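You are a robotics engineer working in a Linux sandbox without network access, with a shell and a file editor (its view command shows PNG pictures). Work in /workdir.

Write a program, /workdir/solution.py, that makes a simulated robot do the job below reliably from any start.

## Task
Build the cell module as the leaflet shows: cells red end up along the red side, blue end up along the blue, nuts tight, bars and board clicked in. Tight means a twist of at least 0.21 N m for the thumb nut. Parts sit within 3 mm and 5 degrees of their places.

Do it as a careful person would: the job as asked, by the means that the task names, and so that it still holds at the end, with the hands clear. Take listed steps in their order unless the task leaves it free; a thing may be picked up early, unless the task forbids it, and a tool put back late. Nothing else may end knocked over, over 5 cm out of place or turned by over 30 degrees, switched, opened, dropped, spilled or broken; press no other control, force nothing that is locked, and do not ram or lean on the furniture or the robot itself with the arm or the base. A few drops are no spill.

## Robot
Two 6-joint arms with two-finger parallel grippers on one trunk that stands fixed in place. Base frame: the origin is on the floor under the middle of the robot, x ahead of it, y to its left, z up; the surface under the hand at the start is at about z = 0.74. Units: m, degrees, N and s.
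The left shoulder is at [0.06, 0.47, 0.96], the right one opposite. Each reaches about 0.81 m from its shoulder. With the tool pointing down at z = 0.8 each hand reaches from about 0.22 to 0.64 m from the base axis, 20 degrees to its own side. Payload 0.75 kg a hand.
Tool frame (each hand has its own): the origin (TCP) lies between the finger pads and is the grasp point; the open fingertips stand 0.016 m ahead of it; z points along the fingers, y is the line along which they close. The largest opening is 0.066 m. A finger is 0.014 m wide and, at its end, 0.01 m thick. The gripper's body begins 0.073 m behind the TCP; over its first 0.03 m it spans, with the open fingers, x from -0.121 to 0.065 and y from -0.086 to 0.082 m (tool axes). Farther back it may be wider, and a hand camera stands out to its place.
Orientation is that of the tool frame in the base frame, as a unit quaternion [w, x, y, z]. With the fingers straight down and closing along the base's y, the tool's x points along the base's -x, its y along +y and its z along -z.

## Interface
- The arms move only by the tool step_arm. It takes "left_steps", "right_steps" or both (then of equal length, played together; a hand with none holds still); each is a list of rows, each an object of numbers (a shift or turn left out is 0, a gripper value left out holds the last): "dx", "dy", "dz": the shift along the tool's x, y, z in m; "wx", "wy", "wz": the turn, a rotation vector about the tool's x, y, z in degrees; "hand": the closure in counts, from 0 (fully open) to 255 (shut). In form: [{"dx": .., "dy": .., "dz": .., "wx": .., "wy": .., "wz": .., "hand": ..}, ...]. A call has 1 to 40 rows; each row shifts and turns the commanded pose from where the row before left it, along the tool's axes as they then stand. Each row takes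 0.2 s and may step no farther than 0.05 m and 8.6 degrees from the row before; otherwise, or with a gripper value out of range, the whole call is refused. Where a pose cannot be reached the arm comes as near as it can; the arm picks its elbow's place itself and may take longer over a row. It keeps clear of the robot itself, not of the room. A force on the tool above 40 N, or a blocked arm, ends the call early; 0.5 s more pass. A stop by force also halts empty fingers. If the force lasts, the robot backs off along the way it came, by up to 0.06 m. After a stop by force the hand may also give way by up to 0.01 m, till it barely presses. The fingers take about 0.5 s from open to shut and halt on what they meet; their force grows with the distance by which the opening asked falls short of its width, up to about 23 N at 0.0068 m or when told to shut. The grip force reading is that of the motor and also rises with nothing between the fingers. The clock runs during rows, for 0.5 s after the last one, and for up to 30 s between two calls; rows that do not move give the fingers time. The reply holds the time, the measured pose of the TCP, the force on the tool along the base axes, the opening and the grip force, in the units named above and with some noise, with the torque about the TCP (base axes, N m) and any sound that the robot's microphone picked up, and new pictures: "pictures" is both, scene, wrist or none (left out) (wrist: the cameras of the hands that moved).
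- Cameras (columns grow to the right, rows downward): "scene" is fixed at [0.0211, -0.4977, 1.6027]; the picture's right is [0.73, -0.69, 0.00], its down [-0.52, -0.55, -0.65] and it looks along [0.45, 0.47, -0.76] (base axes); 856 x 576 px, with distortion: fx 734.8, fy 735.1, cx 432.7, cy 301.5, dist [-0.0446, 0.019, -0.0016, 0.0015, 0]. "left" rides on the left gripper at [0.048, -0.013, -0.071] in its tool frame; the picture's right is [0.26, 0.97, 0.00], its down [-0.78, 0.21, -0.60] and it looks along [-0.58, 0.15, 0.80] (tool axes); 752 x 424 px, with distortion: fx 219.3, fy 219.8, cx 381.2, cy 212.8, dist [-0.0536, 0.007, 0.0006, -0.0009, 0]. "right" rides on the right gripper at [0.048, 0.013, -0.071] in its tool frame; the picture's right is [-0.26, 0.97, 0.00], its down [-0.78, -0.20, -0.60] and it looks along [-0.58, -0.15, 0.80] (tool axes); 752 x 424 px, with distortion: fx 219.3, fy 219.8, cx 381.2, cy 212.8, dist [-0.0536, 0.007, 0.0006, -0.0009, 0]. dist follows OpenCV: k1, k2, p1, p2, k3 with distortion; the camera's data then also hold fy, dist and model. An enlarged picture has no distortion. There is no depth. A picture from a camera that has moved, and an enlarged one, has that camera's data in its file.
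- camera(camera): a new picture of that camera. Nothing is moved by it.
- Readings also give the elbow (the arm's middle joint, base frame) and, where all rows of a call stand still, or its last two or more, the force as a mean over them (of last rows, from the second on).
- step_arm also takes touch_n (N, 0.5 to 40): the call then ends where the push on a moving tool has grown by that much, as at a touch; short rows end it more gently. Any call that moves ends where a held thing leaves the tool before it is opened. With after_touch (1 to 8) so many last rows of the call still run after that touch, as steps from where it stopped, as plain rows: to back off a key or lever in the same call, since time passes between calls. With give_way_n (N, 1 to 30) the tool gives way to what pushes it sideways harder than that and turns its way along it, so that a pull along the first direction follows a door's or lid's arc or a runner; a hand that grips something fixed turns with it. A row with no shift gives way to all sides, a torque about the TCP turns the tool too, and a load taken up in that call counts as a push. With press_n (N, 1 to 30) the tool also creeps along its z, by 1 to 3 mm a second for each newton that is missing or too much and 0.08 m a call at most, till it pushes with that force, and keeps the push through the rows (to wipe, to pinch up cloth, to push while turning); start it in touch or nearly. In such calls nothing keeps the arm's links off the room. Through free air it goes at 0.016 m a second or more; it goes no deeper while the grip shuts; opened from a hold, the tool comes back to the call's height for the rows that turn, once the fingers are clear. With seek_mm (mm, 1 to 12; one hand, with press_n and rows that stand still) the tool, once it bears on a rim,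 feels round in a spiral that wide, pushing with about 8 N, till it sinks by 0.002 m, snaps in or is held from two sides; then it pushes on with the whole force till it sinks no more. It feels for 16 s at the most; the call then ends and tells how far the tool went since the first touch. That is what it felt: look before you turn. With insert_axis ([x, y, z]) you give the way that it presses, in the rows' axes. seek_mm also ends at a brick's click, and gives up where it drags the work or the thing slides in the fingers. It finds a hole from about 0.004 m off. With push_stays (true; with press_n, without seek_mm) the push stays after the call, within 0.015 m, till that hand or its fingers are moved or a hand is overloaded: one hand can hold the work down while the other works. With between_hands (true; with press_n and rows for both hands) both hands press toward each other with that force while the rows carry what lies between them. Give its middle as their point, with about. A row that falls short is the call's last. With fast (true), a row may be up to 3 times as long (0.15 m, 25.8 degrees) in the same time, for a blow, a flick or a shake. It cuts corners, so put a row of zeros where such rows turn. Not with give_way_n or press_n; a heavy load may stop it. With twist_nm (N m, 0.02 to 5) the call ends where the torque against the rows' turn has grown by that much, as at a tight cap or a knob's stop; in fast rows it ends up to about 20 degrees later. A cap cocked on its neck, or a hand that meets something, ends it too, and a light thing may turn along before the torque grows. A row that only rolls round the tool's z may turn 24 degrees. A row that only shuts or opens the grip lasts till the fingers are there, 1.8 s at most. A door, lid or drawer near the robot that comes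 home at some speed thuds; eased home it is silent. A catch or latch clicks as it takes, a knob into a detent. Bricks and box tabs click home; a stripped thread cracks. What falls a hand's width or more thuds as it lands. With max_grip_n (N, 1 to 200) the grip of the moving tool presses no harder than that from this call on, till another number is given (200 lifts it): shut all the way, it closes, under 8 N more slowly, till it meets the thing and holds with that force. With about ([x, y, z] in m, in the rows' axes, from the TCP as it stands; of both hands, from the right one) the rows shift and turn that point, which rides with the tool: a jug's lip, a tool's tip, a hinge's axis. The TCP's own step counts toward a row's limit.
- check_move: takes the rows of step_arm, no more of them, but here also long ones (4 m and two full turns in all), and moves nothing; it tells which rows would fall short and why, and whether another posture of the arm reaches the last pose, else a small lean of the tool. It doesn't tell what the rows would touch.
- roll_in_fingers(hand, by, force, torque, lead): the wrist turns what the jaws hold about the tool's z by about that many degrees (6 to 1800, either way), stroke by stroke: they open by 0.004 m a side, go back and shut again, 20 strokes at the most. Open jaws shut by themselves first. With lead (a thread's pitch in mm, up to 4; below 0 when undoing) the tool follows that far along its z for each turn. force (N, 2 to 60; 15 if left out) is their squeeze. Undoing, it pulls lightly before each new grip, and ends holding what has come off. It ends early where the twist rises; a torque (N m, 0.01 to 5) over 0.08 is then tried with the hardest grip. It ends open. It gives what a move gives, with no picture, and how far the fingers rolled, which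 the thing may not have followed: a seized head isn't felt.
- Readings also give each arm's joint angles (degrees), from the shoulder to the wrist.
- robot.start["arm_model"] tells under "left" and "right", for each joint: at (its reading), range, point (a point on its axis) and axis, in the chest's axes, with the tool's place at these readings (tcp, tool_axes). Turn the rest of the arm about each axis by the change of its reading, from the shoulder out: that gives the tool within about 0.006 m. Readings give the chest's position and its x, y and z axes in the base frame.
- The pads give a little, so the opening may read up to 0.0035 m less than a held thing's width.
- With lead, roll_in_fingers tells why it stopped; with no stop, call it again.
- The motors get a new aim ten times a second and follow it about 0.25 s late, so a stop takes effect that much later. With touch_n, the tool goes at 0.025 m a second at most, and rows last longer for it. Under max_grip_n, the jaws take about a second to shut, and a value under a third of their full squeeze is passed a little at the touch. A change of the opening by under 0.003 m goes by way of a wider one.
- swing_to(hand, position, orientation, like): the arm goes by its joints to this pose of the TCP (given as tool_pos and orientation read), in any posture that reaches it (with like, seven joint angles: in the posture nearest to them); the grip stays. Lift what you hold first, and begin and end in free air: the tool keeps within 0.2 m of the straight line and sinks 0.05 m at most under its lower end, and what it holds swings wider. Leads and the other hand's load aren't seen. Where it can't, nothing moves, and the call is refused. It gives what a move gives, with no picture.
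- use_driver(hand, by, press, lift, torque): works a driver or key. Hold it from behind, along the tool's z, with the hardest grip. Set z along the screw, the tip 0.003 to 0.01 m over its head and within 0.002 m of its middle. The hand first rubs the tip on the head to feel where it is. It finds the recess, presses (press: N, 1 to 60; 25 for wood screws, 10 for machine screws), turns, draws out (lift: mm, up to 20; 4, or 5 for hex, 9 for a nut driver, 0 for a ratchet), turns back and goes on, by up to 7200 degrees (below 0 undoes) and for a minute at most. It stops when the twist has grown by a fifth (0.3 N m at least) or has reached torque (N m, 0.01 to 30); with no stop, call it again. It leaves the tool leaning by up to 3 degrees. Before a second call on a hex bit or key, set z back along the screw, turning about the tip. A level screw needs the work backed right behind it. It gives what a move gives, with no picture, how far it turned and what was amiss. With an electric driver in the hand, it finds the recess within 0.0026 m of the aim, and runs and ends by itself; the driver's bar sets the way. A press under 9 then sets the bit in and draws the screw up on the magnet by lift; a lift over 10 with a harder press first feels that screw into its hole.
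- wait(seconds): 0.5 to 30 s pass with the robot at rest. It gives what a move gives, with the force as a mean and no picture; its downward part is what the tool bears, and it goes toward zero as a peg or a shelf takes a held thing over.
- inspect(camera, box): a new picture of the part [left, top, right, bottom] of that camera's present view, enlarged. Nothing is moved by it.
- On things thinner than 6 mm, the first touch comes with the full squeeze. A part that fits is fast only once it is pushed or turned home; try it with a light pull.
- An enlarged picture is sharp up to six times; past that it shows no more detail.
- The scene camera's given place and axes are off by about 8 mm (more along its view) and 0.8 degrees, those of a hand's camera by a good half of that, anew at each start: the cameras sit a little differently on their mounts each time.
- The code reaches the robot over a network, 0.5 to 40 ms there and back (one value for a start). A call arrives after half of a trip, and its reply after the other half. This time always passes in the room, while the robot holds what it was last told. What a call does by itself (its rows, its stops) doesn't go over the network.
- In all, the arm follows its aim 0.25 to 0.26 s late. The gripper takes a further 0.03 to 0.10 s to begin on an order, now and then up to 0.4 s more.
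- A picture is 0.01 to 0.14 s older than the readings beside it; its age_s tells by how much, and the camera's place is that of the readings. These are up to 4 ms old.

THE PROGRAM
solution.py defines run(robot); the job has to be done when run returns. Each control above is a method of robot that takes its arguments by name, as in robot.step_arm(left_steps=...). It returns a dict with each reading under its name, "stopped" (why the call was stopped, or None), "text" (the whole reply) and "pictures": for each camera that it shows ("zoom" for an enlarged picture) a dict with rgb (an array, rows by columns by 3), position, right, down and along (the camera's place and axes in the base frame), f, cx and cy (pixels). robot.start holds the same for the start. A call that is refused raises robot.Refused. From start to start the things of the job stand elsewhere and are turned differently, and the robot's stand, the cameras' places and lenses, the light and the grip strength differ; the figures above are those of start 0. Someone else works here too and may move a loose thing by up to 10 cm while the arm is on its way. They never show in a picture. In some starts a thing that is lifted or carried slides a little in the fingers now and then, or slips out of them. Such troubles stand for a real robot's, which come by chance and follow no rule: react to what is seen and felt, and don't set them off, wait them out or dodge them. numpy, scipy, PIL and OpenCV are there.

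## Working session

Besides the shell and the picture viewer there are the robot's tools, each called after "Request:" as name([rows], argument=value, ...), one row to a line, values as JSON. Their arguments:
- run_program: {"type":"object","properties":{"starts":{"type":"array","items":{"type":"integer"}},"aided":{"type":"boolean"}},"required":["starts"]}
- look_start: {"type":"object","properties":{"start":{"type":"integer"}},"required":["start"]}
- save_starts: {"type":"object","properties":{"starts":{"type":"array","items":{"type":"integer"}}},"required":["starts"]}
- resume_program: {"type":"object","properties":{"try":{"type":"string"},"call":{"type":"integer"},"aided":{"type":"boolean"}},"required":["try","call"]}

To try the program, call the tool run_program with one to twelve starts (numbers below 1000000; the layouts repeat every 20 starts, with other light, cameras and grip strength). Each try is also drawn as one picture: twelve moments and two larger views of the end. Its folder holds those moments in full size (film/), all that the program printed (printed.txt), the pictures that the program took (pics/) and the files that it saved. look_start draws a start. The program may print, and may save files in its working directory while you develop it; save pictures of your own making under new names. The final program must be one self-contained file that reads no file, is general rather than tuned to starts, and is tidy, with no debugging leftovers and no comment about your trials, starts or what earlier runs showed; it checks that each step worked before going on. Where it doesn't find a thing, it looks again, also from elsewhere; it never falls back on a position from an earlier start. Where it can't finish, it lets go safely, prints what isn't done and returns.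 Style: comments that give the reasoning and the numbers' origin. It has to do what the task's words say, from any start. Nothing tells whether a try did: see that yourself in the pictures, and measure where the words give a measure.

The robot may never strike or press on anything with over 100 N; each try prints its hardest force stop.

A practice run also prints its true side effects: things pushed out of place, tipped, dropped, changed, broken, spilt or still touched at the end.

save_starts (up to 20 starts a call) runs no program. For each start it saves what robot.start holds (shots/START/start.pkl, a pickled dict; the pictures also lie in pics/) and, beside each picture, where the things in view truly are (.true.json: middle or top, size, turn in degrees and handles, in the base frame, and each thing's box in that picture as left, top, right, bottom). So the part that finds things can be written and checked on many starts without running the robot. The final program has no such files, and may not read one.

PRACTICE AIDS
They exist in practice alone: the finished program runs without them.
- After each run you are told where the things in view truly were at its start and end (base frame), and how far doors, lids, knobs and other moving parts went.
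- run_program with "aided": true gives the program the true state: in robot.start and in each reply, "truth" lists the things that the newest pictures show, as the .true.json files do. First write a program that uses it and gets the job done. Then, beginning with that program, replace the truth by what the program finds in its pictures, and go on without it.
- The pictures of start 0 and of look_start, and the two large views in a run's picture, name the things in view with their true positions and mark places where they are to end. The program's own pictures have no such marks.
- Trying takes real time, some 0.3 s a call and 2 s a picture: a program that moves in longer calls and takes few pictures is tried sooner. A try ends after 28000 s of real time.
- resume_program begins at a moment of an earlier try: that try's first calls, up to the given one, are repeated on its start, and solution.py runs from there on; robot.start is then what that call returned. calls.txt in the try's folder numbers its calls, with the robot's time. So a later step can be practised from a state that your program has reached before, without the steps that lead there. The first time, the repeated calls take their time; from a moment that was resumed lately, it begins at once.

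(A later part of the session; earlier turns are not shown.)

Request:
run_program(starts=[100,101,102,103,105,107,109,110,112,113,116,117], aided=true)

```text
start 100: the program ran to its end; ended at 1433 s after 873 calls; force stops 0; side effects: none; picture: runs/026_start100/film.png
truly, at the start (base frame, m): black cell holder middle [0.356, -0.038, 0.788], turned 84.0 degrees; round cell middle [0.339, 0.288, 0.775], turned 59.0 degrees; round cell middle [0.457, 0.302, 0.78], turned -76.0 degrees; round cell middle [0.469, 0.253, 0.78], turned -76.0 degrees; round cell middle [0.324, 0.088, 0.775], turned -92.0 degrees; round cell middle [0.498, 0.364, 0.78], turned -76.0 degrees; round cell middle [0.51, 0.315, 0.78], turned -76.0 degrees; round cell middle [0.522, 0.267, 0.78], turned -76.0 degrees; round cell middle [0.513, -0.029, 0.775], turned 141.0 degrees; cooling strip middle [0.527, 0.107, 0.762], turned 43.0 degrees; white top holder middle [0.372, -0.243, 0.756], turned -62.0 degrees; thumb nut middle [0.463, -0.114, 0.749], turned 174.0 degrees; red collector bar middle [0.49, -0.405, 0.755], turned 101.0 degrees; thumb nut middle [0.536, -0.279, 0.749], turned -122.0 degrees; blue collector bar middle [0.593, -0.28, 0.755], turned -79.0 degrees; green monitor board middle [0.502, -0.183, 0.764], turned -88.0 degrees
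truly, at the end (base frame, m): black cell holder middle [0.356, -0.039, 0.788], turned 84.0 degrees; round cell middle [0.384, -0.002, 0.781], turned 12.0 degrees; round cell middle [0.328, -0.075, 0.781], turned 38.0 degrees; round cell middle [0.378, -0.054, 0.781], turned -90.0 degrees; round cell middle [0.376, -0.08, 0.781], turned 42.0 degrees; round cell middle [0.333, -0.023, 0.781], turned 104.0 degrees; round cell middle [0.33, -0.049, 0.781], turned 116.0 degrees; round cell middle [0.336, 0.002, 0.781], turned 145.0 degrees; cooling strip middle [0.356, -0.038, 0.768], turned 84.0 degrees; white top holder middle [0.356, -0.039, 0.824], turned 84.0 degrees; thumb nut middle [0.363, 0.031, 0.838], turned 148.0 degrees; red collector bar middle [0.383, -0.042, 0.837], turned 84.0 degrees; thumb nut middle [0.349, -0.108, 0.838], turned -87.0 degrees; blue collector bar middle [0.328, -0.036, 0.837], turned -96.0 degrees; green monitor board middle [0.356, -0.039, 0.848], turned -96.0 degrees; cell rack middle [0.489, 0.285, 0.751], turned -76.0 degrees

start 101: the program ran to its end; ended at 1411 s after 858 calls; force stops 0; side effects: none; picture: runs/026_start101/film.png
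truly, at the start (base frame, m): black cell holder middle [0.326, 0.051, 0.788], turned -87.0 degrees; round cell middle [0.339, 0.448, 0.775], turned -99.0 degrees; round cell middle [0.352, 0.325, 0.78], turned -90.0 degrees; round cell middle [0.352, 0.275, 0.78], turned -90.0 degrees; round cell middle [0.274, 0.189, 0.775], turned 176.0 degrees; round cell middle [0.538, 0.272, 0.775], turned 90.0 degrees; round cell middle [0.407, 0.325, 0.78], turned -90.0 degrees; round cell middle [0.407, 0.275, 0.78], turned -90.0 degrees; round cell middle [0.41, 0.059, 0.775], turned -147.0 degrees; cooling strip middle [0.561, -0.17, 0.762], turned 160.0 degrees; white top holder middle [0.335, -0.263, 0.756], turned -121.0 degrees; thumb nut middle [0.438, 0.129, 0.749], turned -89.0 degrees; red collector bar middle [0.442, -0.198, 0.755], turned -95.0 degrees; thumb nut middle [0.413, -0.035, 0.749], turned -135.0 degrees; blue collector bar middle [0.53, -0.265, 0.755], turned 83.0 degrees; green monitor board middle [0.495, -0.031, 0.764], turned -96.0 degrees
truly, at the end (base frame, m): black cell holder middle [0.325, 0.05, 0.788], turned -87.0 degrees; round cell middle [0.347, 0.09, 0.781], turned 125.0 degrees; round cell middle [0.348, 0.064, 0.781], turned 119.0 degrees; round cell middle [0.349, 0.038, 0.781], turned 113.0 degrees; round cell middle [0.137, 0.133, 0.056], turned 71.0 degrees; round cell middle [0.35, 0.012, 0.781], turned -146.0 degrees; round cell middle [0.301, 0.036, 0.781], turned -131.0 degrees; round cell middle [0.302, 0.01, 0.781], turned -133.0 degrees; round cell middle [0.3, 0.062, 0.781], turned 175.0 degrees; cooling strip middle [0.325, 0.05, 0.768], turned 93.0 degrees; white top holder middle [0.325, 0.051, 0.824], turned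 -88.0 degrees; thumb nut middle [0.322, 0.12, 0.838], turned -73.0 degrees; red collector bar middle [0.297, 0.049, 0.837], turned 93.0 degrees; thumb nut middle [0.328, -0.019, 0.838], turned 145.0 degrees; blue collector bar middle [0.352, 0.052, 0.837], turned 93.0 degrees; green monitor board middle [0.325, 0.051, 0.848], turned -88.0 degrees

start 102: the program ran to its end; ended at 2307 s after 1232 calls; force stops 0; side effects: none; picture: runs/026_start102/film.png
truly, at the start (base frame, m): black cell holder middle [0.436, -0.086, 0.788], turned -93.0 degrees; round cell middle [0.378, 0.261, 0.775], turned 169.0 degrees; round cell middle [0.452, 0.225, 0.78], turned -90.0 degrees; round cell middle [0.452, 0.175, 0.78], turned -90.0 degrees; round cell middle [0.501, 0.042, 0.775], turned -5.0 degrees; round cell middle [0.653, 0.225, 0.775], turned -53.0 degrees; round cell middle [0.507, 0.225, 0.78], turned -90.0 degrees; round cell middle [0.507, 0.175, 0.78], turned -90.0 degrees; round cell middle [0.694, -0.072, 0.775], turned 160.0 degrees; cooling strip middle [0.607, 0.145, 0.762], turned -148.0 degrees; white top holder middle [0.431, -0.324, 0.756], turned -90.0 degrees; thumb nut middle [0.609, -0.034, 0.749], turned 128.0 degrees; red collector bar middle [0.522, -0.185, 0.755], turned 90.0 degrees; thumb nut middle [0.615, -0.236, 0.749], turned -76.0 degrees; blue collector bar middle [0.549, -0.418, 0.755], turned 57.0 degrees; green monitor board middle [0.569, -0.161, 0.764], turned -82.0 degrees
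truly, at the end (base frame, m): black cell holder middle [0.421, -0.091, 0.788], turned -82.0 degrees; round cell middle [0.439, -0.049, 0.781], turned -116.0 degrees; round cell middle [0.395, -0.081, 0.781], turned -68.0 degrees; round cell middle [0.443, -0.075, 0.781], turned 144.0 degrees; round cell middle [0.391, -0.056, 0.781], turned 16.0 degrees; round cell middle [0.446, -0.101, 0.781], turned -53.0 degrees; round cell middle [0.403, -0.133, 0.781], turned -103.0 degrees; round cell middle [0.399, -0.108, 0.781], turned -78.0 degrees; round cell middle [0.45, -0.126, 0.781], turned 180.0 degrees; cooling strip middle [0.421, -0.091, 0.768], turned -82.0 degrees; white top holder middle [0.421, -0.091, 0.824], turned -82.0 degrees; thumb nut middle [0.431, -0.161, 0.838], turned 116.0 degrees; red collector bar middle [0.394, -0.095, 0.837], turned 98.0 degrees; thumb nut middle [0.411, -0.022, 0.838], turned -47.0 degrees; blue collector bar middle [0.448, -0.087, 0.837], turned -82.0 degrees; green monitor board middle [0.515, -0.188, 0.764], turned -90.0 degrees

start 103: the program ran to its end; ended at 1608 s after 967 calls; force stops 0; side effects: none; picture: runs/026_start103/film.png
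truly, at the start (base frame, m): black cell holder middle [0.382, -0.172, 0.788], turned -141.0 degrees; round cell middle [0.349, 0.307, 0.775], turned 35.0 degrees; round cell middle [0.375, 0.141, 0.78], turned -109.0 degrees; round cell middle [0.358, 0.094, 0.78], turned -109.0 degrees; round cell middle [0.342, 0.047, 0.78], turned -109.0 degrees; round cell middle [0.424, 0.301, 0.775], turned 104.0 degrees; round cell middle [0.427, 0.123, 0.78], turned -109.0 degrees; round cell middle [0.41, 0.076, 0.78], turned -109.0 degrees; round cell middle [0.596, -0.093, 0.775], turned -16.0 degrees; cooling strip middle [0.55, 0.079, 0.762], turned 3.0 degrees; white top holder middle [0.412, -0.462, 0.756], turned -72.0 degrees; thumb nut middle [0.538, -0.15, 0.749], turned -2.0 degrees; red collector bar middle [0.597, -0.423, 0.755], turned 72.0 degrees; thumb nut middle [0.648, -0.324, 0.749], turned -153.0 degrees; blue collector bar middle [0.441, -0.298, 0.755], turned -177.0 degrees; green monitor board middle [0.611, -0.174, 0.764], turned -53.0 degrees
truly, at the end (base frame, m): black cell holder middle [0.383, -0.173, 0.788], turned -141.0 degrees; round cell middle [0.368, -0.216, 0.781], turned -38.0 degrees; round cell middle [0.338, -0.178, 0.781], turned 154.0 degrees; round cell middle [0.378, -0.146, 0.781], turned -116.0 degrees; round cell middle [0.398, -0.129, 0.781], turned 144.0 degrees; round cell middle [0.429, -0.167, 0.781], turned -94.0 degrees; round cell middle [0.388, -0.199, 0.781], turned 112.0 degrees; round cell middle [0.392, 0.051, 0.772], turned -43.0 degrees; cooling strip middle [0.383, -0.173, 0.768], turned 39.0 degrees; white top holder middle [0.383, -0.172, 0.824], turned -141.0 degrees; thumb nut middle [0.328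, -0.216, 0.838], turned 37.0 degrees; red collector bar middle [0.366, -0.151, 0.837], turned 39.0 degrees; thumb nut middle [0.438, -0.129, 0.838], turned -102.0 degrees; blue collector bar middle [0.4, -0.194, 0.837], turned 39.0 degrees; green monitor board middle [0.383, -0.172, 0.848], turned 39.0 degrees; cell rack middle [0.392, 0.108, 0.751], turned -109.0 degrees

start 105: the program ran to its end; ended at 1912 s after 1075 calls; force stops 0; side effects: none; picture: runs/026_start105/film.png
truly, at the start (base frame, m): black cell holder middle [0.367, -0.1, 0.788], turned -3.0 degrees; round cell middle [0.494, 0.221, 0.775], turned -155.0 degrees; round cell middle [0.355, 0.179, 0.78], turned -90.0 degrees; round cell middle [0.354, 0.129, 0.78], turned -90.0 degrees; round cell middle [0.354, 0.079, 0.78], turned -90.0 degrees; round cell middle [0.552, 0.217, 0.775], turned 34.0 degrees; round cell middle [0.41, 0.179, 0.78], turned -90.0 degrees; round cell middle [0.409, 0.129, 0.78], turned -90.0 degrees; round cell middle [0.488, 0.092, 0.775], turned -2.0 degrees; cooling strip middle [0.575, 0.028, 0.762], turned 117.0 degrees; white top holder middle [0.386, -0.245, 0.756], turned -153.0 degrees; thumb nut middle [0.531, -0.244, 0.749], turned -14.0 degrees; red collector bar middle [0.476, -0.364, 0.755], turned 28.0 degrees; thumb nut middle [0.629, -0.337, 0.749], turned 126.0 degrees; blue collector bar middle [0.537, -0.094, 0.755], turned -75.0 degrees; green monitor board middle [0.605, -0.214, 0.764], turned -83.0 degrees
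truly, at the end (base frame, m): black cell holder middle [0.367, -0.1, 0.788], turned -3.0 degrees; round cell middle [0.329, -0.074, 0.781], turned 174.0 degrees; round cell middle [0.379, -0.124, 0.781], turned -138.0 degrees; round cell middle [0.353, -0.123, 0.781], turned -155.0 degrees; round cell middle [0.327, -0.122, 0.781], turned -63.0 degrees; round cell middle [0.407, -0.078, 0.781], turned 140.0 degrees; round cell middle [0.405, -0.126, 0.781], turned -161.0 degrees; round cell middle [0.355, -0.075, 0.781], turned 62.0 degrees; round cell middle [0.381, -0.076, 0.781], turned -31.0 degrees; cooling strip middle [0.367, -0.1, 0.768], turned 177.0 degrees; white top holder middle [0.367, -0.1, 0.824], turned -3.0 degrees; thumb nut middle [0.297, -0.096, 0.838], turned 84.0 degrees; red collector bar middle [0.365, -0.127, 0.837], turned 177.0 degrees; thumb nut middle [0.437, -0.104, 0.838], turned 163.0 degrees; blue collector bar middle [0.368, -0.073, 0.837], turned -3.0 degrees; green monitor board middle [0.367, -0.1, 0.848], turned -3.0 degrees

start 107: the program ran to its end; ended at 2303 s after 1174 calls; force stops 1, the hardest at 48 N; side effects: cm red is still touched; picture: runs/026_start107/film.png
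truly, at the start (base frame, m): black cell holder middle [0.379, -0.086, 0.788], turned 138.0 degrees; round cell middle [0.336, 0.242, 0.775], turned 161.0 degrees; round cell middle [0.357, 0.154, 0.78], turned -76.0 degrees; round cell middle [0.369, 0.105, 0.78], turned -76.0 degrees; round cell middle [0.381, 0.057, 0.78], turned -76.0 degrees; round cell middle [0.399, 0.216, 0.78], turned -76.0 degrees; round cell middle [0.411, 0.167, 0.78], turned -76.0 degrees; round cell middle [0.423, 0.118, 0.78], turned -76.0 degrees; round cell middle [0.572, 0.001, 0.775], turned 30.0 degrees; cooling strip middle [0.559, -0.125, 0.762], turned -36.0 degrees; white top holder middle [0.345, -0.488, 0.756], turned 132.0 degrees; thumb nut middle [0.579, -0.302, 0.749], turned -42.0 degrees; red collector bar middle [0.352, -0.247, 0.755], turned 73.0 degrees; thumb nut middle [0.405, -0.353, 0.749], turned 177.0 degrees; blue collector bar middle [0.455, -0.293, 0.755], turned -103.0 degrees; green monitor board middle [0.52, -0.281, 0.764], turned -91.0 degrees
truly, at the end (base frame, m): black cell holder middle [0.38, -0.084, 0.788], turned 139.0 degrees; round cell middle [0.394, -0.128, 0.781], turned -165.0 degrees; round cell middle [0.247, 0.119, 0.751], turned -13.0 degrees; round cell middle [0.405, -0.074, 0.781], turned -151.0 degrees; round cell middle [0.425, -0.092, 0.781], turned 78.0 degrees; round cell middle [0.367, -0.04, 0.781], turned 122.0 degrees; round cell middle [0.374, -0.11, 0.781], turned 3.0 degrees; round cell middle [0.386, -0.057, 0.781], turned -69.0 degrees; round cell middle [0.347, -0.359, 0.775], turned 147.0 degrees; cooling strip middle [0.38, -0.084, 0.768], turned -41.0 degrees; white top holder middle [0.38, -0.084, 0.824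], turned 139.0 degrees; thumb nut middle [0.327, -0.038, 0.838], turned 40.0 degrees; red collector bar middle [0.444, -0.017, 1.043], turned 88.0 degrees; thumb nut middle [0.433, -0.13, 0.838], turned -122.0 degrees; blue collector bar middle [0.455, -0.293, 0.755], turned -103.0 degrees; green monitor board middle [0.52, -0.281, 0.764], turned -91.0 degrees
skip cell

start 109: the program ran to its end; ended at 2271 s after 1105 calls; force stops 0; side effects: cm cell0 on the floor; picture: runs/026_start109/film.png
truly, at the start (base frame, m): black cell holder middle [0.309, -0.068, 0.788], turned 62.0 degrees; round cell middle [0.376, 0.307, 0.775], turned -166.0 degrees; round cell middle [0.382, 0.188, 0.78], turned -87.0 degrees; round cell middle [0.385, 0.138, 0.78], turned -87.0 degrees; round cell middle [0.387, 0.088, 0.78], turned -87.0 degrees; round cell middle [0.579, 0.207, 0.775], turned -76.0 degrees; round cell middle [0.437, 0.191, 0.78], turned -87.0 degrees; round cell middle [0.439, 0.141, 0.78], turned -87.0 degrees; round cell middle [0.441, -0.215, 0.775], turned 22.0 degrees; cooling strip middle [0.517, 0.043, 0.762], turned -110.0 degrees; white top holder middle [0.315, -0.355, 0.756], turned -78.0 degrees; thumb nut middle [0.429, -0.068, 0.749], turned -101.0 degrees; red collector bar middle [0.407, -0.354, 0.755], turned -89.0 degrees; thumb nut middle [0.482, -0.074, 0.749], turned -179.0 degrees; blue collector bar middle [0.509, -0.268, 0.755], turned 85.0 degrees; green monitor board middle [0.568, -0.109, 0.764], turned -88.0 degrees
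truly, at the end (base frame, m): black cell holder middle [0.309, -0.068, 0.788], turned 62.0 degrees; round cell middle [-0.021, 0.491, 0.011], turned 51.0 degrees; round cell middle [0.282, -0.068, 0.781], turned 97.0 degrees; round cell middle [0.306, -0.022, 0.781], turned 46.0 degrees; round cell middle [0.336, -0.068, 0.781], turned -114.0 degrees; round cell middle [0.325, -0.091, 0.781], turned -130.0 degrees; round cell middle [0.349, -0.045, 0.781], turned 17.0 degrees; round cell middle [0.269, -0.091, 0.781], turned 157.0 degrees; round cell middle [0.312, -0.113, 0.781], turned 149.0 degrees; cooling strip middle [0.309, -0.068, 0.768], turned 62.0 degrees; white top holder middle [0.309, -0.067, 0.824], turned 62.0 degrees; thumb nut middle [0.277, -0.13, 0.838], turned -153.0 degrees; red collector bar middle [0.333, -0.08, 0.837], turned 63.0 degrees; thumb nut middle [0.342, -0.006, 0.838], turned 148.0 degrees; blue collector bar middle [0.285, -0.055, 0.837], turned 62.0 degrees; green monitor board middle [0.309, -0.067, 0.848], turned 62.0 degrees

start 110: the program ran to its end; ended at 1698 s after 985 calls; force stops 0; side effects: none; picture: runs/026_start110/film.png
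truly, at the start (base frame, m): black cell holder middle [0.378, -0.11, 0.788], turned 9.0 degrees; round cell middle [0.333, 0.084, 0.775], turned 20.0 degrees; round cell middle [0.437, 0.179, 0.78], turned -78.0 degrees; round cell middle [0.447, 0.13, 0.78], turned -78.0 degrees; round cell middle [0.457, 0.081, 0.78], turned -78.0 degrees; round cell middle [0.481, 0.239, 0.78], turned -78.0 degrees; round cell middle [0.491, 0.19, 0.78], turned -78.0 degrees; round cell middle [0.501, 0.141, 0.78], turned -78.0 degrees; round cell middle [0.568, 0.007, 0.775], turned 33.0 degrees; cooling strip middle [0.47, 0.009, 0.762], turned 18.0 degrees; white top holder middle [0.349, -0.356, 0.756], turned -112.0 degrees; thumb nut middle [0.645, -0.307, 0.749], turned -2.0 degrees; red collector bar middle [0.453, -0.351, 0.755], turned 72.0 degrees; thumb nut middle [0.578, -0.328, 0.749], turned 140.0 degrees; blue collector bar middle [0.513, -0.155, 0.755], turned 104.0 degrees; green monitor board middle [0.603, -0.237, 0.764], turned -56.0 degrees
truly, at the end (base frame, m): black cell holder middle [0.379, -0.109, 0.788], turned 9.0 degrees; round cell middle [0.344, -0.139, 0.781], turned 51.0 degrees; round cell middle [0.396, -0.13, 0.781], turned -160.0 degrees; round cell middle [0.37, -0.135, 0.781], turned -156.0 degrees; round cell middle [0.414, -0.079, 0.781], turned 47.0 degrees; round cell middle [0.336, -0.091, 0.781], turned 110.0 degrees; round cell middle [0.362, -0.087, 0.781], turned 60.0 degrees; round cell middle [0.421, -0.126, 0.781], turned -140.0 degrees; round cell middle [0.388, -0.083, 0.781], turned -77.0 degrees; cooling strip middle [0.378, -0.109, 0.768], turned 9.0 degrees; white top holder middle [0.379, -0.108, 0.824], turned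 9.0 degrees; thumb nut middle [0.448, -0.098, 0.838], turned -74.0 degrees; red collector bar middle [0.383, -0.136, 0.837], turned 9.0 degrees; thumb nut middle [0.31, -0.12, 0.838], turned 116.0 degrees; blue collector bar middle [0.375, -0.081, 0.837], turned 9.0 degrees; green monitor board middle [0.379, -0.109, 0.848], turned 9.0 degrees

start 112: the program ran to its end; ended at 2302 s after 1137 calls; force stops 0; side effects: none; picture: runs/026_start112/film.png
truly, at the start (base frame, m): black cell holder middle [0.315, -0.108, 0.788], turned -109.0 degrees; round cell middle [0.301, 0.285, 0.775], turned 76.0 degrees; round cell middle [0.405, 0.236, 0.78], turned -101.0 degrees; round cell middle [0.395, 0.187, 0.78], turned -101.0 degrees; round cell middle [0.386, 0.138, 0.78], turned -101.0 degrees; round cell middle [0.468, 0.275, 0.78], turned -101.0 degrees; round cell middle [0.459, 0.226, 0.78], turned -101.0 degrees; round cell middle [0.449, 0.177, 0.78], turned -101.0 degrees; round cell middle [0.436, 0.063, 0.775], turned 136.0 degrees; cooling strip middle [0.565, 0.008, 0.762], turned -22.0 degrees; white top holder middle [0.407, -0.319, 0.756], turned -67.0 degrees; thumb nut middle [0.545, -0.263, 0.749], turned 141.0 degrees; red collector bar middle [0.443, -0.146, 0.755], turned 107.0 degrees; thumb nut middle [0.509, -0.059, 0.749], turned 130.0 degrees; blue collector bar middle [0.618, -0.265, 0.755], turned -60.0 degrees; green monitor board middle [0.55, -0.152, 0.764], turned -105.0 degrees
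truly, at the end (base frame, m): black cell holder middle [0.315, -0.108, 0.788], turned -109.0 degrees; round cell middle [0.35, -0.079, 0.781], turned -42.0 degrees; round cell middle [0.296, -0.088, 0.781], turned -178.0 degrees; round cell middle [0.325, -0.152, 0.781], turned 117.0 degrees; round cell middle [0.305, -0.063, 0.781], turned -34.0 degrees; round cell middle [0.333, -0.128, 0.781], turned 136.0 degrees; round cell middle [0.342, -0.103, 0.781], turned 97.0 degrees; round cell middle [0.279, -0.137, 0.781], turned -138.0 degrees; round cell middle [0.288, -0.112, 0.781], turned 68.0 degrees; cooling strip middle [0.315, -0.107, 0.768], turned 71.0 degrees; white top holder middle [0.315, -0.108, 0.824], turned -109.0 degrees; thumb nut middle [0.337, -0.042, 0.838], turned 132.0 degrees; red collector bar middle [0.289, -0.099, 0.837], turned 71.0 degrees; thumb nut middle [0.291, -0.174, 0.838], turned 172.0 degrees; blue collector bar middle [0.341, -0.117, 0.837], turned -109.0 degrees; green monitor board middle [0.48, -0.157, 0.764], turned -110.0 degrees

start 113: the program ran to its end; ended at 1711 s after 953 calls; force stops 0; side effects: none; picture: runs/026_start113/film.png
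truly, at the start (base frame, m): black cell holder middle [0.388, 0.059, 0.788], turned -154.0 degrees; round cell middle [0.408, 0.387, 0.775], turned -14.0 degrees; round cell middle [0.402, 0.275, 0.78], turned -90.0 degrees; round cell middle [0.402, 0.225, 0.78], turned -90.0 degrees; round cell middle [0.402, 0.175, 0.78], turned -90.0 degrees; round cell middle [0.585, 0.328, 0.775], turned -92.0 degrees; round cell middle [0.457, 0.275, 0.78], turned -90.0 degrees; round cell middle [0.457, 0.225, 0.78], turned -90.0 degrees; round cell middle [0.532, 0.048, 0.775], turned -47.0 degrees; cooling strip middle [0.615, 0.062, 0.762], turned 112.0 degrees; white top holder middle [0.389, -0.303, 0.756], turned 81.0 degrees; thumb nut middle [0.467, -0.072, 0.749], turned -54.0 degrees; red collector bar middle [0.489, -0.146, 0.755], turned 153.0 degrees; thumb nut middle [0.636, -0.265, 0.749], turned -84.0 degrees; blue collector bar middle [0.627, -0.143, 0.755], turned -174.0 degrees; green monitor board middle [0.603, -0.043, 0.764], turned -85.0 degrees
truly, at the end (base frame, m): black cell holder middle [0.391, 0.061, 0.788], turned -154.0 degrees; round cell middle [0.415, 0.1, 0.781], turned -47.0 degrees; round cell middle [0.436, 0.057, 0.781], turned 137.0 degrees; round cell middle [0.413, 0.046, 0.781], turned 104.0 degrees; round cell middle [0.392, 0.088, 0.781], turned 177.0 degrees; round cell middle [0.366, 0.023, 0.781], turned -128.0 degrees; round cell middle [0.345, 0.065, 0.781], turned -23.0 degrees; round cell middle [0.369, 0.077, 0.781], turned 171.0 degrees; round cell middle [0.39, 0.034, 0.781], turned 36.0 degrees; cooling strip middle [0.391, 0.061, 0.768], turned -154.0 degrees; white top holder middle [0.39, 0.061, 0.824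], turned -154.0 degrees; thumb nut middle [0.453, 0.092, 0.838], turned -37.0 degrees; red collector bar middle [0.378, 0.086, 0.837], turned -154.0 degrees; thumb nut middle [0.328, 0.03, 0.838], turned -104.0 degrees; blue collector bar middle [0.403, 0.036, 0.837], turned -154.0 degrees; green monitor board middle [0.39, 0.061, 0.848], turned 25.0 degrees

start 116: the program ran to its end; ended at 1646 s after 942 calls; force stops 0; side effects: cm cell0 on the floor; cm nut1 was dropped, not set down; cm top was dropped, not set down; cm cell4 was dropped, not set down; picture: runs/026_start116/film.png
truly, at the start (base frame, m): black cell holder middle [0.33, -0.05, 0.788], turned -90.0 degrees; round cell middle [0.322, 0.359, 0.775], turned 41.0 degrees; round cell middle [0.349, 0.277, 0.78], turned -101.0 degrees; round cell middle [0.339, 0.228, 0.78], turned -101.0 degrees; round cell middle [0.308, 0.065, 0.775], turned 119.0 degrees; round cell middle [0.412, 0.316, 0.78], turned -101.0 degrees; round cell middle [0.403, 0.267, 0.78], turned -101.0 degrees; round cell middle [0.393, 0.218, 0.78], turned -101.0 degrees; round cell middle [0.394, 0.089, 0.775], turned 23.0 degrees; cooling strip middle [0.598, 0.128, 0.762], turned 13.0 degrees; white top holder middle [0.365, -0.282, 0.756], turned -108.0 degrees; thumb nut middle [0.463, -0.234, 0.749], turned 50.0 degrees; red collector bar middle [0.435, -0.086, 0.755], turned -82.0 degrees; thumb nut middle [0.517, -0.395, 0.749], turned -45.0 degrees; blue collector bar middle [0.552, -0.267, 0.755], turned -5.0 degrees; green monitor board middle [0.565, -0.006, 0.764], turned -52.0 degrees
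truly, at the end (base frame, m): black cell holder middle [0.328, -0.05, 0.788], turned -90.0 degrees; round cell middle [0.414, 0.474, 0.011], turned -174.0 degrees; round cell middle [0.304, -0.063, 0.781], turned -133.0 degrees; round cell middle [0.352, -0.088, 0.781], turned 166.0 degrees; round cell middle [0.304, -0.036, 0.781], turned 88.0 degrees; round cell middle [0.352, -0.062, 0.781], turned 144.0 degrees; round cell middle [0.352, -0.037, 0.781], turned 114.0 degrees; round cell middle [0.352, -0.011, 0.781], turned 125.0 degrees; round cell middle [0.304, -0.011, 0.781], turned 86.0 degrees; cooling strip middle [0.328, -0.05, 0.768], turned -90.0 degrees; white top holder middle [0.328, -0.05, 0.824], turned -90.0 degrees; thumb nut middle [0.328, 0.02, 0.838], turned 106.0 degrees; red collector bar middle [0.301, -0.05, 0.837], turned 90.0 degrees; thumb nut middle [0.328, -0.119, 0.838], turned 63.0 degrees; blue collector bar middle [0.356, -0.05, 0.837], turned -90.0 degrees; green monitor board middle [0.328, -0.05, 0.848], turned -90.0 degrees

start 117: the program ran to its end; ended at 1424 s after 850 calls; force stops 0; side effects: none; picture: runs/026_start117/film.png
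truly, at the start (base frame, m): black cell holder middle [0.336, -0.119, 0.788], turned -20.0 degrees; round cell middle [0.453, 0.253, 0.775], turned -16.0 degrees; round cell middle [0.284, 0.159, 0.78], turned -92.0 degrees; round cell middle [0.282, 0.109, 0.78], turned -92.0 degrees; round cell middle [0.28, 0.059, 0.78], turned -92.0 degrees; round cell middle [0.341, 0.207, 0.78], turned -92.0 degrees; round cell middle [0.339, 0.157, 0.78], turned -92.0 degrees; round cell middle [0.337, 0.107, 0.78], turned -92.0 degrees; round cell middle [0.401, 0.085, 0.775], turned 62.0 degrees; cooling strip middle [0.534, -0.067, 0.762], turned -149.0 degrees; white top holder middle [0.371, -0.386, 0.756], turned 83.0 degrees; thumb nut middle [0.469, -0.194, 0.749], turned -153.0 degrees; red collector bar middle [0.367, -0.245, 0.755], turned -14.0 degrees; thumb nut middle [0.495, -0.269, 0.749], turned -121.0 degrees; blue collector bar middle [0.55, -0.302, 0.755], turned 86.0 degrees; green monitor board middle [0.55, -0.178, 0.764], turned -90.0 degrees
truly, at the end (base frame, m): black cell holder middle [0.335, -0.12, 0.788], turned -20.0 degrees; round cell middle [0.307, -0.084, 0.781], turned 19.0 degrees; round cell middle [0.331, -0.093, 0.781], turned 17.0 degrees; round cell middle [0.315, -0.138, 0.781], turned -173.0 degrees; round cell middle [0.291, -0.13, 0.781], turned -59.0 degrees; round cell middle [0.381, -0.11, 0.781], turned 105.0 degrees; round cell middle [0.356, -0.102, 0.781], turned 26.0 degrees; round cell middle [0.34, -0.147, 0.781], turned -172.0 degrees; round cell middle [0.364, -0.156, 0.781], turned -11.0 degrees; cooling strip middle [0.336, -0.121, 0.768], turned 160.0 degrees; white top holder middle [0.336, -0.12, 0.824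], turned -19.0 degrees; thumb nut middle [0.401, -0.144, 0.838], turned 166.0 degrees; red collector bar middle [0.327, -0.146, 0.837], turned -20.0 degrees; thumb nut middle [0.269, -0.097, 0.838], turned -49.0 degrees; blue collector bar middle [0.345, -0.094, 0.837], turned -19.0 degrees; green monitor board middle [0.336, -0.12, 0.848], turned 160.0 degrees
```

```bash
cd /workdir; ls runs | tail -30; wc -l src/*.py; cat solution.py; dev/D 026 | cut -c1-220 | head -120
```

```text
023_start56
023_start57
023_start59
023_start62
024_start100
024_start101
024_start102
024_start103
024_start104
024_start105
024_start106
024_start107
024_start108
024_start109
024_start110
024_start111
025_start120
025_start127
026_start100
026_start101
026_start102
026_start103
026_start105
026_start107
026_start109
026_start110
026_start112
026_start113
026_start116
026_start117
    99 src/p1_geom.py
   197 src/p2_shapes.py
   320 src/p3_view.py
    78 src/p4_kin.py
   457 src/p5_map.py
    73 src/p6_eye.py
   305 src/p7_arm.py
   227 src/p8_plan.py
   778 src/p9_job.py
  2534 total
import sys
sys.path.insert(0,'/workdir/dev')
from drops import drops
def run(robot): drops(robot,cells=2,screw=False,cap=2300)
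== 026_start100
  SEATED strip 0.11 #38-141 0.493 0.136 0.752] t90 ?fkdkdf?fkd {'where it had been seen': 1}
== 026_start101
== 026_start102
  SKIP board 0.11 #1006-1189 0.568 -0.16 0.764] t0 ?S?? {'board is to be seen': 2}
== 026_start103
  SEATED cell 0.002 #292-392  ?fk~d?fkd 
== 026_start105
  SEATED strip 0.15 #37-156 0.618 0.025 0.752] t90 ?S?fkdkdfkd 
  SEATED cell 0.14 #200-297 0.519 0.245 0.751] t90 ?fkdfkdfkd 
  SEATED board 0.08 #941-1069 0.602 -0.215 0.764] t15 ?fkdkd~d?fkdkd {'a pose on its way': 1}
== 026_start107
  (no drop) 567 SKIP cell the left arm was stopped: stopped in row 3 (left hand): the force on the tool passed its limit at 48 N (the readings are from after the stop) (hand on the robot's body); the commanded pose is no
  SEATED cell 0.08 #607-711  ?kfkd 
  SEATED nut 0.11 #775-841 0.578 -0.303 0.749] t0 0.433 -0.13 0.838] t0 ?f?fkd {'where it had been seen': 1}
  SKIP red bar 0.11 #850-1158 0.315 -0.239 0.747] t90 ?fkdkdfkdkdfkdkdfkdkdfkd {"bar wasn't between the fingers": 6}
== 026_start109
  SEATED strip 0.15 #39-257 0.557 0.019 0.762] t0 ?f?fkd?S?fkdkd?fkdkdfkd {'where it had been seen': 1, "strip wasn't between the fingers": 1}
== 026_start110
  SEATED strip 0.11 #43-117 0.464 0.002 0.762] t0 ?f?fkd {'where it had been seen': 1}
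== 026_start112
  SEATED blue bar 0.002 #780-880 0.664 -0.235 0.747] t90 ?S?fkdkdfkd 
  SKIP board 0.11 #889-1094 0.547 -0.15 0.764] t15 ?S?? {'board is to be seen': 2}
== 026_start113
== 026_start116
  SEATED board 0.11 #862-940 0.559 -0.007 0.768] t17 ?ffk?fkd {'the fingers beside the board': 1, "board wasn't between the fingers": 1}
== 026_start117
  SEATED strip 0.002 #38-116 0.538 -0.067 0.762] t0 ?fkdffkd {'where it had been seen': 1}
```

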